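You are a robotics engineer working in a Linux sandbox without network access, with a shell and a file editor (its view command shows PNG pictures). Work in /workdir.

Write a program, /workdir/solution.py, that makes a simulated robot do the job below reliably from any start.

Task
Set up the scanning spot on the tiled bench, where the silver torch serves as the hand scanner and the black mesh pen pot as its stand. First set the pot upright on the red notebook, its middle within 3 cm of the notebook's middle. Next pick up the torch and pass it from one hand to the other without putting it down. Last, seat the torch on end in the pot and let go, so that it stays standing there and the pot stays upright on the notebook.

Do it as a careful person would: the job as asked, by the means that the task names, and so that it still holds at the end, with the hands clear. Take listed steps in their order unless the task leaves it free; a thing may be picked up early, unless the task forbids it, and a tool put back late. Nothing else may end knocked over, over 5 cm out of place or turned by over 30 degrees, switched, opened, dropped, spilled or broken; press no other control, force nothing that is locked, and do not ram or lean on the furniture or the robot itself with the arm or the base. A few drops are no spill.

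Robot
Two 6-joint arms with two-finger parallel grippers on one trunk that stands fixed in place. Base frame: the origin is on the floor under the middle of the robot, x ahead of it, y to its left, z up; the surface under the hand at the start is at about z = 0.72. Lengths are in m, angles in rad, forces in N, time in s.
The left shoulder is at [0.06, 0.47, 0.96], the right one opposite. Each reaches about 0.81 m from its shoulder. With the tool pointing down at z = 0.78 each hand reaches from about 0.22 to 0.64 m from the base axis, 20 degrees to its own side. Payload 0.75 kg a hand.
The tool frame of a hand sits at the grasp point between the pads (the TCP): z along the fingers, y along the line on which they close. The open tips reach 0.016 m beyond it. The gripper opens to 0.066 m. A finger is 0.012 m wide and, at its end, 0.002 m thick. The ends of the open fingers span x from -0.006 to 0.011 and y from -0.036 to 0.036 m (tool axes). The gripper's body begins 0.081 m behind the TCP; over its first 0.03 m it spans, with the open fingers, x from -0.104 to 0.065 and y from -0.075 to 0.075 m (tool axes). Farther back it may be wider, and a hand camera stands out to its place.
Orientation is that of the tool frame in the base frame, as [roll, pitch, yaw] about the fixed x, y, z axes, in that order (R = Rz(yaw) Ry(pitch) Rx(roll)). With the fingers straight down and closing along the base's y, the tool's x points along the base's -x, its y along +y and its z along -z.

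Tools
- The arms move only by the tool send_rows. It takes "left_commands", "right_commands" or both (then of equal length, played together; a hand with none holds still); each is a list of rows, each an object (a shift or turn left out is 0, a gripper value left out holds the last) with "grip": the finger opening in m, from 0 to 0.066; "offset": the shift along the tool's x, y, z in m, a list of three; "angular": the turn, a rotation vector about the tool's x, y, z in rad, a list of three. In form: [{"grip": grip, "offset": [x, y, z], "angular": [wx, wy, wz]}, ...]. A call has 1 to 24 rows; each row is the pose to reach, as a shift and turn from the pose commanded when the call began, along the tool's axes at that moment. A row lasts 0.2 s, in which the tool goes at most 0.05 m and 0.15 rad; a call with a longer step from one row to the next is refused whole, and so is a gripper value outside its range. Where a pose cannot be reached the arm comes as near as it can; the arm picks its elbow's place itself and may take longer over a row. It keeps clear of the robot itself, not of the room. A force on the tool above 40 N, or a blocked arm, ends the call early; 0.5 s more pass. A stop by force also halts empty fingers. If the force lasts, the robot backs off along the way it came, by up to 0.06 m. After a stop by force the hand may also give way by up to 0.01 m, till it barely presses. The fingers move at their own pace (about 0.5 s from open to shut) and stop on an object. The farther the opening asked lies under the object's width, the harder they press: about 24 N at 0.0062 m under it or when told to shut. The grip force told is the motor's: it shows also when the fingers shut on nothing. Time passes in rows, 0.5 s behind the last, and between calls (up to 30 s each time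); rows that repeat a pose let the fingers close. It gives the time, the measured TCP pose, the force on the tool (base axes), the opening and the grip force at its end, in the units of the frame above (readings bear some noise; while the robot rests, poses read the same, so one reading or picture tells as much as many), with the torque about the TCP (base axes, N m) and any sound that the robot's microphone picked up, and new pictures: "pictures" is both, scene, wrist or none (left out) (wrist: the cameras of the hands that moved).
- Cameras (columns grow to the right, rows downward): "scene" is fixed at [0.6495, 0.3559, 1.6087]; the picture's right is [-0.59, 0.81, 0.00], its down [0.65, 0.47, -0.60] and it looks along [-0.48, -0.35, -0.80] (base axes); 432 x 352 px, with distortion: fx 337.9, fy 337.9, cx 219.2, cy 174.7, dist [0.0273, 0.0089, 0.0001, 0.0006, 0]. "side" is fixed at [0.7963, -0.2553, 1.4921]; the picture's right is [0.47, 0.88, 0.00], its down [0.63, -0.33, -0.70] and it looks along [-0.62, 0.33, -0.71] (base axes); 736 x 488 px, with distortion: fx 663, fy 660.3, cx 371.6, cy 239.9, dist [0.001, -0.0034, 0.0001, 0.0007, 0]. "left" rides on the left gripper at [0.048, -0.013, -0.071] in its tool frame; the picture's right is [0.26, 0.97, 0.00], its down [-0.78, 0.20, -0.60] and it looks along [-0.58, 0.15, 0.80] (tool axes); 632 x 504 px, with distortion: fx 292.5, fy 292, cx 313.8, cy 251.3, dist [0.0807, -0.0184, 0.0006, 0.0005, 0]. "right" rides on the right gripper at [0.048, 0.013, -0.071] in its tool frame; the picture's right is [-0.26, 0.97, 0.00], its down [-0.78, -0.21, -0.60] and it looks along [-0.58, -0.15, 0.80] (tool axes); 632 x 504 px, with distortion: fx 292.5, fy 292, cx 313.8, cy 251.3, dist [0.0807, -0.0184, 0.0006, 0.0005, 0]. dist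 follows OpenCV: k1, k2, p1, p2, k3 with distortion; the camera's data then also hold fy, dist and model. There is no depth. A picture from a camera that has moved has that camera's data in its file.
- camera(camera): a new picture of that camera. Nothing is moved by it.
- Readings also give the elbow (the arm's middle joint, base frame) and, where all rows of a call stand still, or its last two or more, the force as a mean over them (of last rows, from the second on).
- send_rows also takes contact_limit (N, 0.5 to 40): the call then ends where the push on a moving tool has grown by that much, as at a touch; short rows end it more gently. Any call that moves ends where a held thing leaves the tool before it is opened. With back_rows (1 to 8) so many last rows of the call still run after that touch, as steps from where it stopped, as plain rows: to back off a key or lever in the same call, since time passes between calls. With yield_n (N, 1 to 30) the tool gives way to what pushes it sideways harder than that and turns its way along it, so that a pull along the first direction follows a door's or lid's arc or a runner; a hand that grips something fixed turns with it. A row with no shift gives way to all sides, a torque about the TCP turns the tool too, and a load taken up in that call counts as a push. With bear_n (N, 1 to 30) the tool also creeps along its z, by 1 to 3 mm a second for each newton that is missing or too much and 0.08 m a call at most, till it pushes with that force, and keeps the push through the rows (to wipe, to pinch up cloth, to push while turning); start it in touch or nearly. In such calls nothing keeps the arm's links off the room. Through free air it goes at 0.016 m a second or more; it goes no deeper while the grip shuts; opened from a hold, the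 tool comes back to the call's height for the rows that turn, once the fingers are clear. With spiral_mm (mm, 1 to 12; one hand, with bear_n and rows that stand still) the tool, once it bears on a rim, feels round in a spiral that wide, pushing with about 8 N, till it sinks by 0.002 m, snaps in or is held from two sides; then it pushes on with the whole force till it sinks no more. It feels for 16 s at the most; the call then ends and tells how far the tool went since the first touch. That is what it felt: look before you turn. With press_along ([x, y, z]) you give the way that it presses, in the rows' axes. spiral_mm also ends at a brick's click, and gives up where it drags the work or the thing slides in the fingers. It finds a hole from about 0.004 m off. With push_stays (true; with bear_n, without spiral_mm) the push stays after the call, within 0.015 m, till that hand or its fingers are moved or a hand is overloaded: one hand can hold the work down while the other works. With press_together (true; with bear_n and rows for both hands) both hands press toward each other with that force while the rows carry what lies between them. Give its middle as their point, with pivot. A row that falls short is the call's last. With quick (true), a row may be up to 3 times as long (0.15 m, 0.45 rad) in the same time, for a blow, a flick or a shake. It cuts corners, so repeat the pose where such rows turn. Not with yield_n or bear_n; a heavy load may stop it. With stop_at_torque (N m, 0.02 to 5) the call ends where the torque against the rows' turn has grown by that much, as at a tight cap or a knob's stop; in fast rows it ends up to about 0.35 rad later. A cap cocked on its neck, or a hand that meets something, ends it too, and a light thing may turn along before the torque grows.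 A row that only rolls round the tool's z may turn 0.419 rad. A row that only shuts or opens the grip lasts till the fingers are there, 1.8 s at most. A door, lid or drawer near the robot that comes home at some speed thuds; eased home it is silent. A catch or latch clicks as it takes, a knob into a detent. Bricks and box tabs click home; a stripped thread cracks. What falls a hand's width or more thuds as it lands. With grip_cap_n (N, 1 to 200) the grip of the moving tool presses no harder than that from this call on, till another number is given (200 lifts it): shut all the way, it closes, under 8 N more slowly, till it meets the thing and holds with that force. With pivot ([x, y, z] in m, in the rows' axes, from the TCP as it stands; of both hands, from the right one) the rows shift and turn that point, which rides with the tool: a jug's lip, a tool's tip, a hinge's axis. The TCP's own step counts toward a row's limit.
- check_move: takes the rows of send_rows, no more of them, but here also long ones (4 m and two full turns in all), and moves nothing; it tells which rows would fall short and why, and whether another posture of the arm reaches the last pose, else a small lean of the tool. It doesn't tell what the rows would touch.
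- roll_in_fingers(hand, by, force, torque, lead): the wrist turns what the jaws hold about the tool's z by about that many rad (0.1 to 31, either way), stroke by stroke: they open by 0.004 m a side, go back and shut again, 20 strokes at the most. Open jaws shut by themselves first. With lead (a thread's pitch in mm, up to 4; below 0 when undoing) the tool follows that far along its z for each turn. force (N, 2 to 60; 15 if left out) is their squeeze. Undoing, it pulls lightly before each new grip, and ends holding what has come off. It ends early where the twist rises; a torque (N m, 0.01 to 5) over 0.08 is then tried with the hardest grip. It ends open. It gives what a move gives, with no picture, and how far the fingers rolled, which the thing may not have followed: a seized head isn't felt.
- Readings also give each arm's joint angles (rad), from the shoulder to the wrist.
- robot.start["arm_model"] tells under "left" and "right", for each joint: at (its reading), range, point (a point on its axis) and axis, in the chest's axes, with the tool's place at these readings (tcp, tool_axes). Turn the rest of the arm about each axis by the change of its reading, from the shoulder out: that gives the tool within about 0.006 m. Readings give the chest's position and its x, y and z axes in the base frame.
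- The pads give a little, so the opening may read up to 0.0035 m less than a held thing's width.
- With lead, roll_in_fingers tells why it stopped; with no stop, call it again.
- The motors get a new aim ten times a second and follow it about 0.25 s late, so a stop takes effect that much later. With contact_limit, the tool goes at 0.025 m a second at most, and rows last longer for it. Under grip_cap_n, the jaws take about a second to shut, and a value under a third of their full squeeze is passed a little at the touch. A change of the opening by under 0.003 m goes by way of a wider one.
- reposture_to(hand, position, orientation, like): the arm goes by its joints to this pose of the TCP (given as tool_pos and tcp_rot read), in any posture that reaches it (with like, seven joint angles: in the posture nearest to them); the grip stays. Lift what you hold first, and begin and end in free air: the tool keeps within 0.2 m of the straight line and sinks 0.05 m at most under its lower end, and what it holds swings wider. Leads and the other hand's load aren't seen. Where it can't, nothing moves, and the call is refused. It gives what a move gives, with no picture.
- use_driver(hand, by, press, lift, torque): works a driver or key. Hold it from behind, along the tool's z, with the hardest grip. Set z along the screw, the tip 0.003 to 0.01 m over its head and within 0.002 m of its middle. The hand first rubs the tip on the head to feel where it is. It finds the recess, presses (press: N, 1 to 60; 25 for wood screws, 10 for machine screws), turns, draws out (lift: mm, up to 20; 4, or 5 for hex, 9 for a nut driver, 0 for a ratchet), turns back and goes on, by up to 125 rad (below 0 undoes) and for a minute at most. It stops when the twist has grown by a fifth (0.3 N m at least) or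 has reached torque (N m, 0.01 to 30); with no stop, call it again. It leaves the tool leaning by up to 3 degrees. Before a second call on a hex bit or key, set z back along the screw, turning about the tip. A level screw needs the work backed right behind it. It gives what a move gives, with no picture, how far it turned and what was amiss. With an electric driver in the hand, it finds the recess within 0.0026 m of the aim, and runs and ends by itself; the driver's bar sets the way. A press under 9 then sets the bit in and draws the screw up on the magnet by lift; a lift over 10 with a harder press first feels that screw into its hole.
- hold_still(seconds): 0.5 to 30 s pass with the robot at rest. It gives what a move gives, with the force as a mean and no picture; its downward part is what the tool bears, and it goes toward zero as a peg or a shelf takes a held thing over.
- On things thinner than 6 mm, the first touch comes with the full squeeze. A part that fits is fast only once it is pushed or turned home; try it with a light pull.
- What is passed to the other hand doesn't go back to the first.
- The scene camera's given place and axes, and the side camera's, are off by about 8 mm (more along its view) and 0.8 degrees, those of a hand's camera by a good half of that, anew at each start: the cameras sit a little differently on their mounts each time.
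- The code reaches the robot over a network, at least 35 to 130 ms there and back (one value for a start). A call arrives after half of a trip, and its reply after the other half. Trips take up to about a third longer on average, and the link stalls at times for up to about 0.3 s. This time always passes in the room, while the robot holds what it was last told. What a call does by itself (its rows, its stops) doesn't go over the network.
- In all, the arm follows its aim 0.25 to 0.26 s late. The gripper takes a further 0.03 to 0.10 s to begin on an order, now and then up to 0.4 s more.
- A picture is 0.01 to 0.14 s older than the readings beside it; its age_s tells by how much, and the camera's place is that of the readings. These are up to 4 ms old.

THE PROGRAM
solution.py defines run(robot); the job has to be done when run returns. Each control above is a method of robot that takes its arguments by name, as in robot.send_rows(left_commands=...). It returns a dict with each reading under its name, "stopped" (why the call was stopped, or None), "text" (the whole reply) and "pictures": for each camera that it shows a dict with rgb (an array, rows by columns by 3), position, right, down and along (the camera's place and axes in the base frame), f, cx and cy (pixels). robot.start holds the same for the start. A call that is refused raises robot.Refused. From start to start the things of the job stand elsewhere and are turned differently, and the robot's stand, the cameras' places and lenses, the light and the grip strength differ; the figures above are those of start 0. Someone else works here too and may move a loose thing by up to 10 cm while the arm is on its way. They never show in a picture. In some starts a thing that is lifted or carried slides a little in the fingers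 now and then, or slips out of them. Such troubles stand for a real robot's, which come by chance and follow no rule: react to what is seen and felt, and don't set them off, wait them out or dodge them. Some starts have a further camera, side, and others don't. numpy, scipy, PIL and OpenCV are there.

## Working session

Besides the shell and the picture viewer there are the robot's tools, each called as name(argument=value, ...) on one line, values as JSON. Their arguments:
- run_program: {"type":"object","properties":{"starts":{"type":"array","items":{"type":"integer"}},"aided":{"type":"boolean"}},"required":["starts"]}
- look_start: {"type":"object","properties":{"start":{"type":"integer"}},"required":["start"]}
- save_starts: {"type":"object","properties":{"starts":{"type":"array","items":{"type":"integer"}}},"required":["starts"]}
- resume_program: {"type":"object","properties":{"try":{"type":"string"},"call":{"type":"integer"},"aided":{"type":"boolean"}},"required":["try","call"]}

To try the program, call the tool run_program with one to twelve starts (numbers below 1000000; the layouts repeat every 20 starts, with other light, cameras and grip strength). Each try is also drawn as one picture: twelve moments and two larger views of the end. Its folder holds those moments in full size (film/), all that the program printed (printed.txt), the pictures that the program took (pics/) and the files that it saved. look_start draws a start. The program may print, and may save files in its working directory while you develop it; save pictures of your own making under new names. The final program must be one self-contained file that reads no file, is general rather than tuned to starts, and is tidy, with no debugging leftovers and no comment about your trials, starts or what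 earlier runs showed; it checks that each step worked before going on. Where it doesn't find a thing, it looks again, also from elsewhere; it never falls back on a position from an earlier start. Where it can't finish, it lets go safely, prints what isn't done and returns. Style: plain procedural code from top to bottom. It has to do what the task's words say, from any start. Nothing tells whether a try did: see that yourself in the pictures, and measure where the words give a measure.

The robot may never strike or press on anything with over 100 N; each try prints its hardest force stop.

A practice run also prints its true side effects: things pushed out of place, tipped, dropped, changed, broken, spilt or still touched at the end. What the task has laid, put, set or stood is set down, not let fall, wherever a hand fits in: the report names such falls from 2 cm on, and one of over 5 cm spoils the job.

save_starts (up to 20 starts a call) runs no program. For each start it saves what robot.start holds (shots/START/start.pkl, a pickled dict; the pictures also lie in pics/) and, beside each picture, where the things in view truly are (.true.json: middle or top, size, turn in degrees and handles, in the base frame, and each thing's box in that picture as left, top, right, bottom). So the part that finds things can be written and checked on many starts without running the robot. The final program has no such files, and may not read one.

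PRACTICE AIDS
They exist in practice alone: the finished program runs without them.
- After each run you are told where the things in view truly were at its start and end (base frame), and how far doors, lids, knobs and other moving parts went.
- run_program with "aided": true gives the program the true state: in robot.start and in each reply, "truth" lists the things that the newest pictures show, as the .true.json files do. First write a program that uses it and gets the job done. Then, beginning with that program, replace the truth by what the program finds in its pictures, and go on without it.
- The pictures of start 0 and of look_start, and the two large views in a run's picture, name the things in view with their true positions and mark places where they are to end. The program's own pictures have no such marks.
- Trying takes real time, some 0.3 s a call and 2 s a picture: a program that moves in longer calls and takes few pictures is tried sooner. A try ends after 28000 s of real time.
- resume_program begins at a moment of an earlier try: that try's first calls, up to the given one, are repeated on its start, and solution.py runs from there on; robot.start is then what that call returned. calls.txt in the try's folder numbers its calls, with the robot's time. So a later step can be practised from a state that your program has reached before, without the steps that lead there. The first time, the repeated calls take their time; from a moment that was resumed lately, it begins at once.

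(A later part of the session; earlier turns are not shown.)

View /workdir/runs/045_start156/film.png

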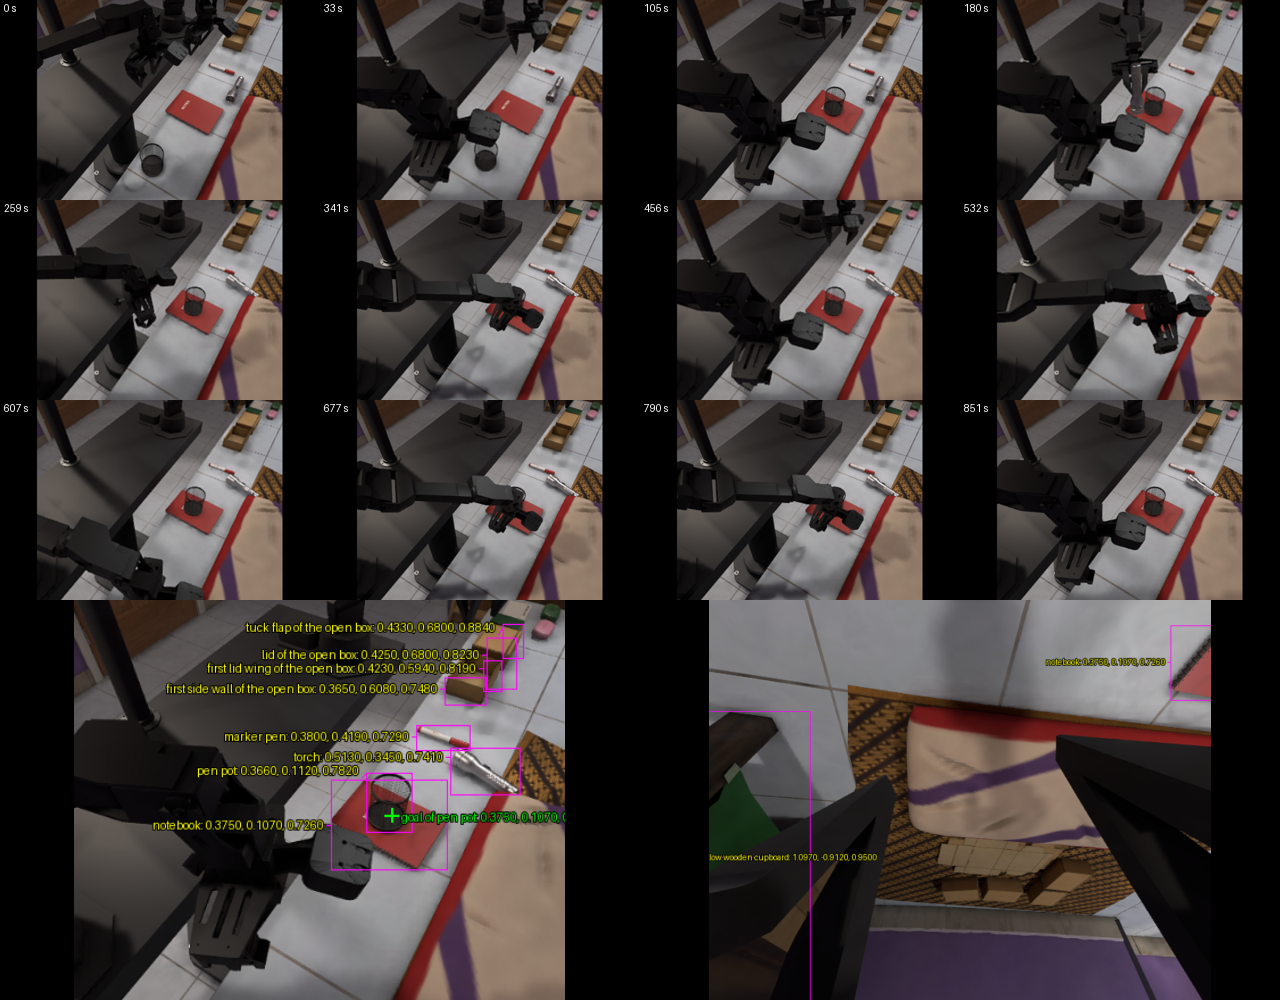

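```bash
cd /workdir && cat src/a_motion.py src/b_vision.py
```

```text
"""Set the pen pot on the notebook, pass the torch from hand to hand and stand it in the pot."""
import cv2
import numpy as np
from scipy.spatial.transform import Rotation

UP = np.array([0.0, 0.0, 1.0])
BENCH_Z = 0.72
BOOK_SIZE = (0.149, 0.210)
BOOK_Z = BENCH_Z + 0.013
POT_RADIUS, POT_HEIGHT = 0.040, 0.098
TORCH_LENGTH = 0.167
TORCH_Z, TORCH_SLOPE = BENCH_Z + 0.019, 0.05

# Outlines. A flank point: place along the axis, radius, slope, side.
# A ring point: place along the axis, radius, wire radius (below 0 for its inner edge), angle.
POTS = ("pot", "fallen pot")
POT_RINGS = ((0.047, 0.0381, 0.0019), (0.047, 0.0381, -0.0019), (-0.044, 0.0381, 0.0023))
FLANKS = {
    "pot": np.float32([[s, 0.0386, 0, side] for s in np.linspace(-0.035, 0.035, 5) for side in (1, -1)]),
    "fallen pot": np.float32([[s, 0.0386, 0, side] for side in (1, -1) for s in np.linspace(-0.04, 0.04, 24)]),
    "torch": np.float32([[*flank, side] for side in (1, -1) for flank in
                         [(s, 0.0148, 0) for s in np.linspace(-0.079, 0.024, 22)]
                         + [(s, 0.0148 + 0.37 * (s - 0.028), 0.37) for s in np.linspace(0.031, 0.045, 6)]
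                         + [(s, 0.0216, 0) for s in np.linspace(0.052, 0.080, 9)]])}
RINGS = {
    "pot": np.float32([[*ring, a] for ring in POT_RINGS for a in np.radians(np.arange(0, 360, 9))]),
    "fallen pot": np.float32([[*ring, a] for ring in POT_RINGS for a in np.radians(np.arange(0, 360, 15))]),
    "torch": np.float32([[s, radius, 0.0015, a] for s, radius in ((-0.0815, 0.0127), (0.0818, 0.020))
                         for a in np.linspace(-1.1, 1.1, 10)])}
# Points just inside (+1) and outside (-1) the notebook's red cover, and all over it.
BOOK_PROBES = np.float32(
    [[*(np.array(corner) * (np.array(BOOK_SIZE) / 2 - sign * 0.003)), sign] for sign in (1, -1)
     for t in np.linspace(-0.92, 0.92, 10) for corner in ((t, 1), (t, -1), (1, t), (-1, t))]
    + [[x, y, 1] for x in np.linspace(-0.055, 0.055, 5) for y in np.linspace(-0.085, 0.085, 7)])
# Corners of an open finger's outline round its tip, in the tool frame.
FINGER_CORNERS = np.array([[-0.0150, 0.0357, -0.0307], [-0.0002, 0.032, 0.0143],
                           [0.0100, 0.032, 0.0143], [0.0160, 0.045, -0.0157]])
# The open fingers in the left hand's picture, in focal lengths from its middle; the right is its mirror image.
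FINGERS_IN_VIEW = (np.array([[-0.29, -0.31], [-0.29, -0.19], [-0.85, 0.9], [-1.2, 0.9], [-1.2, -0.28]]),
                   np.array([[0.31, -0.06], [0.36, -0.15], [1.2, 0.28], [1.2, 0.9], [0.55, 0.9]]))
DIRECTIONS = 16
# Scores of an outline: where it is hidden, for a thing to count as found, and for it to count as still there.
UNSEEN = 0.2
SURE = {"notebook": 0.6, "pot": 0.29, "fallen pot": 0.3, "torch": 0.32}
SEEN_AGAIN = 0.28
RESTING_Z = {"notebook": BOOK_Z, "pot": (BENCH_Z + BOOK_Z + POT_HEIGHT) / 2,
             "fallen pot": (BENCH_Z + BOOK_Z) / 2 + POT_RADIUS, "torch": TORCH_Z}
SURVEY = np.array([[x, y, BENCH_Z] for x in (0.35, 0.55) for y in (-0.35, -0.1, 0.15, 0.4)])

OPEN = 0.066
OTHER = {"left": "right", "right": "left"}
SIDE = {"left": 1.0, "right": -1.0}
SHOULDER = {hand: np.array([0.06, 0.47 * side, 0.96]) for hand, side in SIDE.items()}
JOINT_SIGN = {"left": np.array([-1, 1, 1, -1, 1, -1]), "right": np.ones(6)}
JOINT_LOW = np.array([-3.05, -1.81, 0.03, -3.05, -1.83, -3.05])
JOINT_HIGH = np.array([3.05, 1.22, 3.10, 3.05, 2.19, 3.05])
UPPER_ARM, ELBOW_BEND, FOREARM, WRIST_TO_TCP = 0.3059, 0.196, 0.300, 0.1997
DECK_FRONT, DECK_TOP = 0.18, 0.835
# Balls (x, y, z, radius, in the tool frame) that enclose a gripper behind its fingertips.
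HAND_BALLS = np.array([
    [-0.085, 0, -0.112, 0.033], [-0.045, 0, -0.125, 0.025], [0.056, 0, -0.082, 0.024],
    [0, 0.050, -0.098, 0.035], [0, -0.050, -0.098, 0.035], [0, 0, -0.100, 0.040],
    [0, 0.042, -0.052, 0.024], [0, -0.042, -0.052, 0.024], [0, 0, -0.150, 0.038]])
FINGER_BALLS = np.array([[0, 0.035, -0.005, 0.022], [0, -0.035, -0.005, 0.022]])
# Balls round the torch: place along its axis, radius.
TORCH_BALLS = np.array([[-0.071, 0.017], [-0.04, 0.016], [0.04, 0.02], [0.066, 0.025]])
# Openings at which the fingers hold a thing; the pot is pinched by its wall.
HELD_WIDTH = {"pot": (0.001, 0.012), "torch": (0.016, 0.036)}
TAIL_GRIP = 0.052  # From the torch's middle to where the second hand takes it.
SEATED = TORCH_LENGTH / 2 + 0.003  # From the pot's foot to the middle of the torch that stands in it.
HOVER = POT_HEIGHT + 0.035  # How far above its seat the torch waits.
STEPS = ["setting the pot on the notebook", "passing the torch to the other hand", "seating the torch in the pot"]

RNG = np.random.default_rng(0)
readings = {}  # The robot's latest reply.
places = {}  # Where the pot stands and first stood, where the torch lay, and what a hand last aimed at.
lens_shift = {}  # How far each hand's camera sits off its given place.


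# ---------------------------------------------------------------- geometry

def unit(v):
    return v / (np.linalg.norm(v, axis=-1, keepdims=True) + 1e-12)


def norm(v):
    return np.linalg.norm(v, axis=-1)


def about(axis, angle):
    """Rotation matrices about the x, y or z axis."""
    i, j = {"x": (1, 2), "y": (2, 0), "z": (0, 1)}[axis]
    rot = np.tile(np.eye(3), np.shape(angle) + (1, 1))
    rot[..., i, i] = rot[..., j, j] = np.cos(angle)
    rot[..., j, i], rot[..., i, j] = np.sin(angle), -np.sin(angle)
    return rot


def turned(rot, v):
    return np.einsum("...ij,...j->...i", rot, v)


def turn_onto(a, b):
    """The smallest rotation that takes direction a to direction b."""
    across = np.cross(a, b)
    return Rotation.from_rotvec(unit(across) * np.arctan2(norm(across), a @ b)).as_matrix()


def at_height(point, z):
    return point * [1, 1, 0] + z * UP


def bearing(hand, point):
    """The heading from an arm's shoulder to a point."""
    way = point - SHOULDER[hand]
    return np.arctan2(way[..., 1], way[..., 0])


def grid(*values):
    """All combinations of the values, one in each row."""
    return np.stack(np.meshgrid(*values, indexing="ij"), -1).reshape(-1, len(values))


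def climb(score, guess, spread, rounds=10, count=200):
    """Cross-entropy search for the parameters near a guess that score highest."""
    mean, cov = np.array(guess, float), np.diag(np.square(spread))
    best = mean
    for _ in range(rounds):
        trials = np.vstack([best, mean, RNG.multivariate_normal(mean, cov, count)])
        scores = score(trials)
        elite = trials[np.argsort(-scores)[:count // 8]]
        best, mean, cov = elite[0], elite.mean(0), 0.8 * np.cov(elite.T) + 0.2 * cov
    return best, scores.max()


def ranked(results):
    """Pairs of a result and its score, the best first."""
    return sorted(results, key=lambda result: -result[1])


# ---------------------------------------------------------------- arm model

def tool(hand):
    """The TCP and the tool's axes as last read."""
    return (np.array(readings[hand + "_tool_pos"]),
            Rotation.from_euler("xyz", readings[hand + "_tcp_rot"]).as_matrix())


def joints(hand):
    """The six moving joints as last read, with the same signs for both arms."""
    return np.delete(readings[hand + "_joint angles"], 2) * JOINT_SIGN[hand]


def forward(hand, q):
    """Elbow, wrist, TCP and tool axes at the given joint angles."""
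    plane = about("z", q[..., 0])
    elbow = SHOULDER[hand] + UPPER_ARM * (plane @ about("y", q[..., 1] + ELBOW_BEND))[..., 2]
    forearm = plane @ about("y", q[..., 1] + q[..., 2])
    wrist = elbow + FOREARM * forearm[..., 2]
    rot = forearm @ about("z", q[..., 3]) @ about("y", q[..., 4]) @ about("z", q[..., 5])
    return elbow, wrist, wrist + WRIST_TO_TCP * rot[..., 2], rot


def inverse(hand, pos, rot, like=None):
    """Joint angles for tool poses, and a cost that passes 10 where a pose is out of reach (by sliding from like)."""
    way = pos - WRIST_TO_TCP * rot[..., 2] - SHOULDER[hand]
    span = norm(way)
    reach = np.clip(span, 0.05, UPPER_ARM + FOREARM - 1e-4)
    bend = np.arccos((reach ** 2 - UPPER_ARM ** 2 - FOREARM ** 2) / (2 * UPPER_ARM * FOREARM))
    upper = np.arccos(way[..., 2] / span) - np.arctan2(FOREARM * np.sin(bend), UPPER_ARM + FOREARM * np.cos(bend))
    swing = np.arctan2(way[..., 1], way[..., 0])
    w = np.swapaxes(about("z", swing) @ about("y", upper + bend), -1, -2) @ rot
    options, costs = [], []
    for s in (1, -1):
        q = np.stack([swing, upper - ELBOW_BEND, bend + ELBOW_BEND,
                      np.arctan2(s * w[..., 1, 2], s * w[..., 0, 2]), s * np.arccos(np.clip(w[..., 2, 2], -1, 1)),
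                      np.arctan2(s * w[..., 2, 1], -s * w[..., 2, 0])], -1)
        slack = np.minimum(q - JOINT_LOW, JOINT_HIGH - q).min(-1)
        cost = 10 * np.square(np.maximum(0.3 - slack, 0) / 0.25)
        cost = cost + 10 * (np.maximum(span - 0.55, 0) / 0.051) ** 4 + 10 * np.square(np.maximum(0.25 - span, 0) / 0.12)
        cost = cost + 2 * np.square(np.maximum(0.45 - np.abs(q[..., 4]), 0) / 0.45)
        cost = cost + 0.08 * q[..., 3] ** 2 + 0.02 * q[..., 5] ** 2 + 20 * np.maximum(np.abs(swing) - 1.6, 0)
        if like is not None:
            cost = cost + 20 * np.maximum(np.abs(q - like).max(-1) - 1.2, 0) + 15 * (q[..., 4] * like[..., 4] < 0.015)
        options.append(q)
        costs.append(cost)
    return np.where((costs[0] <= costs[1])[..., None], *options), np.minimum(*costs)


def arm_balls(hand, q, load=()):
    """Middles and radii of balls round the gripper, what it carries, and the forearm."""
    elbow, wrist, pos, rot = forward(hand, q)
    balls = np.vstack([HAND_BALLS, *load])
    on_hand = pos[..., None, :] + turned(rot[..., None, :, :], balls[:, :3])
    on_arm = wrist[..., None, :] + np.linspace(0, 1, 5)[:, None] * (elbow - wrist)[..., None, :]
    return np.concatenate([on_hand, on_arm], -2), np.r_[balls[:, 3], [0.045] * 5]


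def gap_between(a, b):
    return (norm(a[0][..., :, None, :] - b[0][..., None, :, :]) - a[1][:, None] - b[1]).min((-1, -2))


def gaps_around(balls, floor, posts):
    """The gaps from balls to a floor height, the robot's deck and each upright post (foot, radius, top)."""
    middle, radius = balls
    gaps = [middle[..., 2] - floor,
            np.hypot(np.maximum(middle[..., 0] - DECK_FRONT, 0), np.maximum(middle[..., 2] - DECK_TOP, 0))]
    for foot, wide, top in posts:
        gaps.append(np.hypot(np.maximum(norm((middle - foot)[..., :2]) - wide, 0), np.maximum(middle[..., 2] - top, 0)))
    return [(gap - radius).min(-1) for gap in gaps]


def room(balls, floor, posts=()):
    return np.min(gaps_around(balls, floor, posts), 0)


def crowding(gap, wanted):
    """A cost that is nil with the wanted gap and passes 10 where nothing is left of it."""
    return 10 * np.square(np.maximum(1 - gap / wanted, 0))


# ---------------------------------------------------------------- moving

def send(robot, hand, rows, **options):
    reply = robot.send_rows(**{hand + "_commands": rows}, **options)
    readings.update(reply)
    return reply["stopped"]


def slide(robot, hand, pos, rot=None, step=0.02, **options):
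    """Move the tool along a straight line; gives the reason if it was stopped."""
    here, axes = tool(hand)
    shift = axes.T @ (pos - here)
    turn = np.zeros(3) if rot is None else Rotation.from_matrix(axes.T @ rot).as_rotvec()
    count = min(int(max(norm(shift) / step, norm(turn) / 0.08)) + 1, 23)
    shares = np.r_[np.arange(1, count + 1) / count, 1]
    return send(robot, hand, [{"offset": list(s * shift), "angular": list(s * turn)} for s in shares], **options)


def settle(robot, hand, pos, rot, step=0.02, within=0.003):
    """Slide to a pose and take up what the soft joints leave over."""
    for _ in range(3):
        here, axes = tool(hand)
        if norm(pos - here) < within and Rotation.from_matrix(axes.T @ rot).magnitude() < 8 * within:
            break
        if slide(robot, hand, pos, rot, step):
            break


def set_grip(robot, hand, width):
    """Open or shut the fingers; a stop by force halts them, so the order is then repeated."""
    for _ in range(3):
        if not send(robot, hand, [{"grip": width}] * 3):
            break


def swing_to(robot, hand, q):
    """Move by the joints, in shorter stages where the robot declines the whole way."""
    _, _, pos, rot = forward(hand, q)
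    try:
        readings.update(robot.reposture_to(hand=hand, position=list(pos),
                                           orientation=list(Rotation.from_matrix(rot).as_euler("xyz")),
                                           like=list(np.insert(q * JOINT_SIGN[hand], 2, 0))))
        return readings["stopped"]
    except robot.Refused:
        print('refused',np.abs(q - joints(hand)).max())  # DEBUG
        if np.abs(q - joints(hand)).max() < 0.3:
            return slide(robot, hand, pos, rot)
        return swing_to(robot, hand, (joints(hand) + q) / 2) or swing_to(robot, hand, q)


def plan_way(hand, goal, posts, load):
    """Postures that lead to a goal, over a raised one where the direct way is too tight."""
    start, other = joints(hand), arm_balls(OTHER[hand], joints(OTHER[hand]), FINGER_BALLS)
    changes = grid([0, 0.5, 1], [0, -0.3, 0.3], [0, -0.2, -0.4, -0.7], [0, -0.3, 0.3, 0.6], [0, 0.5, 1])
    vias = start + np.repeat(changes[:, [0, 4]], 3, 1) * (goal - start)
    vias[:, :3] += changes[:, 1:4]
    vias[:, 2] = np.maximum(vias[:, 2], 1.1)
    vias = np.vstack([(start + goal) / 2, np.clip(vias, JOINT_LOW + 0.1, JOINT_HIGH - 0.1)])
    shares = np.linspace(0, 1, 16)[:, None, None]
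    ways = np.concatenate([start + shares * (vias - start), vias + shares * (goal - vias)])
    balls = arm_balls(hand, ways, [*FINGER_BALLS, *load])
    gaps = np.array([*gaps_around(balls, BENCH_Z + 0.06, posts), gap_between(balls, other)])
    wanted = np.minimum(gaps[:, :1] + 0.04 * norm(ways - start), gaps[:, -1:] + 0.04 * norm(ways - goal))
    lack = np.maximum(np.minimum(wanted, 0.07) - 0.005 - gaps, 0).max(1).sum(0)
    # Turning the wrist of a stretched arm makes the force reading leap.
    stretched = (np.maximum(0.9 - ways[1:, :, 2], 0) * norm(np.diff(ways[..., 3:], axis=0))).sum(0)
    best = np.argmin(200 * lack + 10 * stretched + norm(vias - vias[0]))
    return [vias[best], goal] if best else [goal]


def travel(robot, hand, goal, posts=(), load=()):
    """Go to a posture, clear of the posts and the other arm; after a stop the way is planned anew."""
    for _ in range(2):
        if not any(swing_to(robot, hand, q) for q in plan_way(hand, goal, posts, load)):
            break


def rest_posture(hand):
    return np.array([-0.35 * SIDE[hand], -0.1, 1.55, 0, 1.5, 0])


def view_posture(hand, target, distance, steep, turn, posts, others):
    """A posture, clear of the other arm's postures, from which the hand's camera sees a point beyond the fingertips."""
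    lens = np.array([0.048, -0.013 * SIDE[hand], -0.071])
    wanted = np.array([bearing(hand, target) + turn, steep, distance])
    weight = np.array([4 if turn else 1, 4, 300])

    def posture(x):
        rot = about("z", x[..., 0]) @ about("y", np.pi / 2 + x[..., 1] + 0.24)
        sight = turned(rot, np.array([-np.sin(0.24), 0, np.cos(0.24)]))
        return inverse(hand, target - x[..., 2:] * sight - turned(rot, lens), rot)

    def score(x):
        q, cost = posture(x)
        balls = arm_balls(hand, q, FINGER_BALLS)
        gaps = [room(balls, BENCH_Z + 0.06, posts)] + [gap_between(balls, arm_balls(OTHER[hand], o)) for o in others]
        return -cost - crowding(np.min(gaps, 0), 0.05) - np.square(x - wanted) @ weight

    return posture(climb(score, wanted, [0.5, 0.3, 0.05])[0])[0]


# ---------------------------------------------------------------- seeing
# A thing's pose is six numbers: its middle, then its axis (pot: up; torch: tail to head;
# notebook: along its long side). Poses are found by laying the known outline over the picture.

def prepare(picture, hand=None):
    """An undistorted picture with its camera and a mask of what the open fingers leave visible."""
    fx, fy = picture["f"], picture.get("fy", picture["f"])
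    matrix = np.array([[fx, 0, picture["cx"]], [0, fy, picture["cy"]], [0, 0, 1]])
    size, distortion = picture["rgb"].shape[1::-1], np.array(picture.get("dist", np.zeros(5)), float)
    maps = cv2.initUndistortRectifyMap(matrix, distortion, None, matrix, size, cv2.CV_32F)
    rgb = cv2.remap(picture["rgb"], *maps, cv2.INTER_LINEAR, borderMode=cv2.BORDER_REPLICATE)
    visible = cv2.remap(np.ones(size[::-1], np.uint8), *maps, cv2.INTER_NEAREST)
    if hand:
        for finger in FINGERS_IN_VIEW:
            cv2.fillPoly(visible, [np.int32(finger * [SIDE[hand], 1] * fx + matrix[:2, 2])], 0)
    return {"rgb": np.float32(rgb), "visible": np.pad(visible[2:-2, 2:-2], 2) > 0, "matrix": matrix,
            "place": np.array(picture["position"]),
            "axes": np.array([picture["right"], picture["down"], picture["along"]])}


def pixel_index(view, points):
    """Flat pixel numbers of points given in the camera's frame; those outside fall on the border."""
    rows, columns = view["visible"].shape
    depth = np.maximum(points[..., 2], 1e-4)
    (fx, _, cx), (_, fy, cy) = view["matrix"][:2].tolist()
    return (np.clip(fy * points[..., 1] / depth + cy + 0.5, 0, rows - 1).astype(int) * columns
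            + np.clip(fx * points[..., 0] / depth + cx + 0.5, 0, columns - 1).astype(int))


def silver_field(view, pixels_per_mm):
    """Nil where the picture looks like worked metal (grey, light, uneven both ways), and below that elsewhere."""
    rgb = cv2.GaussianBlur(view["rgb"], (0, 0), 1) + 10
    grey = rgb.min(-1)
    white = np.median(rgb[grey >= np.percentile(grey, 85)], 0)
    rgb, grey = rgb / white, grey / white.min()
    neutral = np.clip((rgb.min(-1) / rgb.max(-1) - 0.68) / 0.14, 0, 1)
    patch = np.ones((2 * int(3 * pixels_per_mm) + 3,) * 2, np.uint8)
    light = np.clip((cv2.dilate(grey, patch) - 0.3) / 0.2, 0, 1) * np.clip((grey - 0.15) / 0.1, 0, 1)
    uneven = np.clip((cv2.dilate(grey, patch) / cv2.erode(grey, patch) - 1.06) / 0.14, 0, 1)
    grain = pixels_per_mm * np.sqrt(np.abs(cv2.cornerMinEigenVal(np.float32(np.log(rgb.mean(-1))), len(patch))))
    smooth = np.clip((0.014 - grain) / 0.01, 0, 1)
    return np.where(view["visible"], neutral * light * uneven - 1 - 1.25 * smooth, -0.35).ravel()


def edge_fields(view, thing, slack, pixels_per_mm):
    """How near each pixel lies to an edge of each direction, lenient and strict; the last layer is left for shine."""
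    rgb = view["rgb"]
    if thing in POTS:
        mesh_wire = 2 * int(1.2 * pixels_per_mm) + 1
        rgb = cv2.morphologyEx(rgb, cv2.MORPH_CLOSE, cv2.getStructuringElement(cv2.MORPH_ELLIPSE, (mesh_wire,) * 2))
    red, green, blue = np.moveaxis(np.log(cv2.GaussianBlur(rgb, (0, 0), 0.9) + 15), -1, 0)
    layers = [red if thing in POTS else (red + green + blue) / 3]
    if thing == "torch":
        layers += [cv2.GaussianBlur(c, (0, 0), 0.8) for c in (1.2 * (red - green), 0.8 * (blue - green))]
    gx, gy = (np.array([cv2.Sobel(c, cv2.CV_32F, *order, scale=1 / 8) for c in layers]) for order in ((1, 0), (0, 1)))
    steep = np.sqrt((gx ** 2 + gy ** 2).sum(0))
    if thing == "torch":
        angle = np.arctan2(2 * (gx * gy).sum(0), (gx ** 2 - gy ** 2).sum(0)) / 2
    else:
        angle = np.arctan2(gy[0], gx[0])
    cos, sin = np.cos(angle), np.sin(angle)
    v, u = np.indices(steep.shape, np.float32)
    beside = {d: cv2.remap(steep, u + d * cos, v + d * sin, cv2.INTER_LINEAR) for d in (-3, -1, 1, 3)}
    sharp = np.maximum(steep - np.minimum(beside[-3], beside[3]), 0)
    faint = max(3 * np.percentile(steep, 30), 0.008 if thing == "torch" else 0.025)
    edge = (steep >= np.maximum(beside[-1], beside[1])) * view["visible"] * sharp ** 2 / (sharp ** 2 + faint ** 2)
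    kernels = [cv2.getStructuringElement(shape, (3, 3)) for shape in (cv2.MORPH_CROSS, cv2.MORPH_RECT)]
    fields = np.zeros((2, DIRECTIONS + 1, edge.size), np.float32)
    for k, way in enumerate(np.arange(DIRECTIONS) * 2 * np.pi / DIRECTIONS):
        agree = cos * np.cos(way) + sin * np.sin(way)
        agree = np.abs(agree) if thing == "torch" else agree
        for level, reach in enumerate((slack, 2)):
            field = (edge * np.clip((agree - 0.87) / 0.1, 0, 1)).astype(np.float32)
            for n in range(reach + 1):
                field = np.maximum(field, cv2.dilate(field, kernels[n % 2]) * (1 - 0.8 / reach))
            field -= 0.6 * cv2.blur(field, (15 + 4 * reach,) * 2)
            fields[level, k] = np.where(view["visible"], field, UNSEEN).ravel()
    return fields


def red_fields(view, slack):
    """How well each pixel suits the notebook's surroundings and its cover, blurred and sharp."""
    red, green, blue = np.moveaxis(cv2.GaussianBlur(view["rgb"], (0, 0), 0.8), -1, 0)
    cover = np.clip(((red - green - np.abs(green - blue)) / (red + 20) - 0.1) / 0.1, 0, 1) * view["visible"]
    other = (1 - cover) * np.clip((green - 35) / 25, 0, 1) * view["visible"]
    return np.array([[cv2.GaussianBlur(sign * (cover - other) + 2 * UNSEEN * (1 - cover - other), (0, 0), blur).ravel()
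                      for sign in (-1, 1)] for blur in (slack, 1)])


def outline(thing, middle, axis, stride=1):
    """Outline points and their outward normals for a pot or torch posed in the camera's frame."""
    ahead = -(middle * axis).sum(-1, keepdims=True)
    facing = -middle - ahead * axis
    away = norm(facing)[:, None]
    frame = np.stack([facing / away, np.cross(axis, facing) / away, axis], 1)
    along, radius, slope, side = FLANKS[thing][::stride].T
    cos = np.clip((radius + slope * (ahead - along)) / away, -1, 1)
    sin = side * np.sqrt(1 - cos ** 2)
    points = [np.stack(np.broadcast_arrays(radius * cos, radius * sin, along), -1)]
    normals = [np.stack(np.broadcast_arrays(cos, sin, -slope), -1)]
    along, radius, wire, angle = RINGS[thing][::stride].T
    cos, sin = np.cos(angle) * np.sign((along - ahead) * along), np.sin(angle)
    rise = ahead - along
    out = unit(np.stack([cos * np.abs(rise), sin * np.abs(rise), (radius - away * cos) * np.sign(rise)], -1))
    points.append(np.stack(np.broadcast_arrays(radius * cos, radius * sin, along), -1) + wire[:, None] * out)
    normals.append(np.sign(wire)[:, None] * out)
    return middle[:, None] + np.concatenate(points, 1) @ frame, np.concatenate(normals, 1) @ frame


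def edge_match(view, field, points, normals):
    """How well each outline point lies on an edge of its own direction."""
    way = np.rint(np.arctan2(normals[..., 1], normals[..., 0]) * DIRECTIONS / (2 * np.pi)).astype(int) % DIRECTIONS
    return field[way, pixel_index(view, points)]


def agreement(thing, view, field, poses, stride=1):
    """For each pose, how well the picture shows the thing there (about 0 to 1)."""
    middle = np.float32((poses[:, :3] - view["place"]) @ view["axes"].T)
    axis = np.float32(unit(poses[:, 3:]) @ view["axes"].T)
    if thing == "notebook":
        across = unit(np.cross(axis, view["axes"][:, 2]))
        points = middle[:, None] + BOOK_PROBES[::stride, :2] @ np.stack([across, axis], 1)
        return field[np.int32(BOOK_PROBES[::stride, 2] > 0), pixel_index(view, points)].mean(1)
    points, normals = outline(thing, middle, axis, stride)
    shown = edge_match(view, field, points, normals)
    if thing == "torch":
        return shown.mean(1) + field[-1, pixel_index(view, (points - 0.008 * normals)[:, ::2])].mean(1)
    if thing == "fallen pot":
        # Any straight edge passes for a flank or an edge-on ring, so both flanks and all three rings must show.
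        return shown.mean(1) - shown.reshape(len(poses), 5, -1).mean(2).std(1)
    return shown.mean(1)


def fit(thing, views, seeds, doubt, shiny):
    """The pose that suits the views best, and its score; doubt(poses) counts against unlikely ones."""
    fields = []
    for view in views:
        scale = min(0.001 * view["matrix"][0, 0] / np.median(norm(seeds[:, :3] - view["place"])), 3)
        slack = int(np.clip(6 * scale, 3, 10))
        fields.append(red_fields(view, slack) if thing == "notebook" else edge_fields(view, thing, slack, scale))
        if shiny:
            fields[-1][:, -1] = 0.4 * silver_field(view, scale) + 0.07

    def score(poses, level, stride=1):
        shown = np.mean([agreement(thing, v, f[level], poses, stride) for v, f in zip(views, fields)], 0)
        return shown - 0.01 * doubt(poses) - np.square(norm(poses[:, 3:]) - 1)

    rough = np.concatenate([score(seeds[i:i + 4000], 0, 3) for i in range(0, len(seeds), 4000)])
    seeds = seeds[np.argsort(-rough)[:2000]]
    seeds = seeds[np.argsort(-score(seeds, 0))]
    found = []
    while len(seeds) and len(found) < 10:
        pose, _ = climb(lambda p: score(p, 0), seeds[0], [0.004] * 3 + [0.04] * 3, 5, 160)
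        found.append(climb(lambda p: score(p, 1), pose, [0.002] * 3 + [0.02] * 3, 6, 160))
        seeds = seeds[norm((seeds - seeds[0]) * ([1] * 3 + [0.08] * 3)) > 0.013]
    pose, _ = ranked(climb(lambda p: score(p, 1), pose, [0.0025] * 3 + [0.025] * 3, 14, 320)
                     for pose, _ in ranked(found)[:3])[0]
    pose[3:] = unit(pose[3:])
    return pose, (score(pose[None], 1) + 0.01 * doubt(pose[None]))[0]


def fit_near(thing, views, guess, shift, tilt, shiny=False):
    """Fit a thing that is expected within about shift (m) and tilt (rad) of a guessed pose."""
    spread = np.r_[np.broadcast_to(shift, 3), np.broadcast_to(tilt, 3)]
    seeds = guess + spread * RNG.normal(size=(40000, 6))
    seeds[:, 3:] = unit(seeds[:, 3:])
    return fit(thing, views, seeds, lambda poses: np.square((poses - guess) / spread).sum(1), shiny)


def fit_resting(thing, view, around, radius):
    """Fit a thing that rests, turned any way, within a radius of a point at the height of its middle."""
    step, headings = {"pot": (0.004, 1), "notebook": (0.008, 35)}.get(thing, (0.007, 48))
    steps = np.arange(-radius, radius, step)
    spots = around + grid(steps, steps, [-0.012, 0, 0.012] if thing == "pot" else [0])
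    shown = view["visible"].ravel()[pixel_index(view, (spots - view["place"]) @ view["axes"].T)]
    spots = spots[(norm(spots - around) < np.where(shown, radius, 0.03))]
    axes = [UP] if thing == "pot" else about("z", np.arange(headings) * 2 * np.pi / headings)[..., 0]
    seeds = np.c_[np.repeat(spots, headings, 0), np.tile(axes, (len(spots), 1))]

    def doubt(poses):
        tilt = norm(poses[:, 3:5]) if thing == "pot" else poses[:, 5] - (TORCH_SLOPE if thing == "torch" else 0)
        return np.square((poses[:, 2] - around[2]) / 0.012) + np.square(tilt / 0.06)

    return fit(thing, [view], seeds, doubt, shiny=thing == "torch")


def fit_lens(picture, hand):
    """How far a hand's camera sits off its given place, in its own axes, judged by the open fingers."""
    view, (pos, rot) = prepare(picture), tool(hand)
    sides = np.diff(FINGER_CORNERS, axis=0)
    points = np.vstack([FINGER_CORNERS[:-1] + share * sides for share in np.linspace(0.15, 0.85, 8)])
    points = (pos + np.vstack([points, points * [1, -1, 1]]) @ rot.T - view["place"]) @ view["axes"].T
    sides = np.vstack([sides] * 8 + [sides * [-1, 1, -1]] * 8) @ rot.T @ view["axes"].T
    field = edge_fields(dict(view, rgb=view["rgb"] + 60), "fingers", 8, 1).mean(0)

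    def score(mounts):
        roll = about("z", mounts[:, 3])
        seen = (points - mounts[:, None, :3]) @ roll
        return edge_match(view, field, seen, np.cross(sides @ roll, seen)).mean(1)

    across = np.arange(-0.012, 0.0121, 0.001)
    mounts = grid(across, across, 2 * across, [0])
    return climb(score, mounts[score(mounts).argmax()], [0.001, 0.001, 0.002, 0.01])[0][:3]
```

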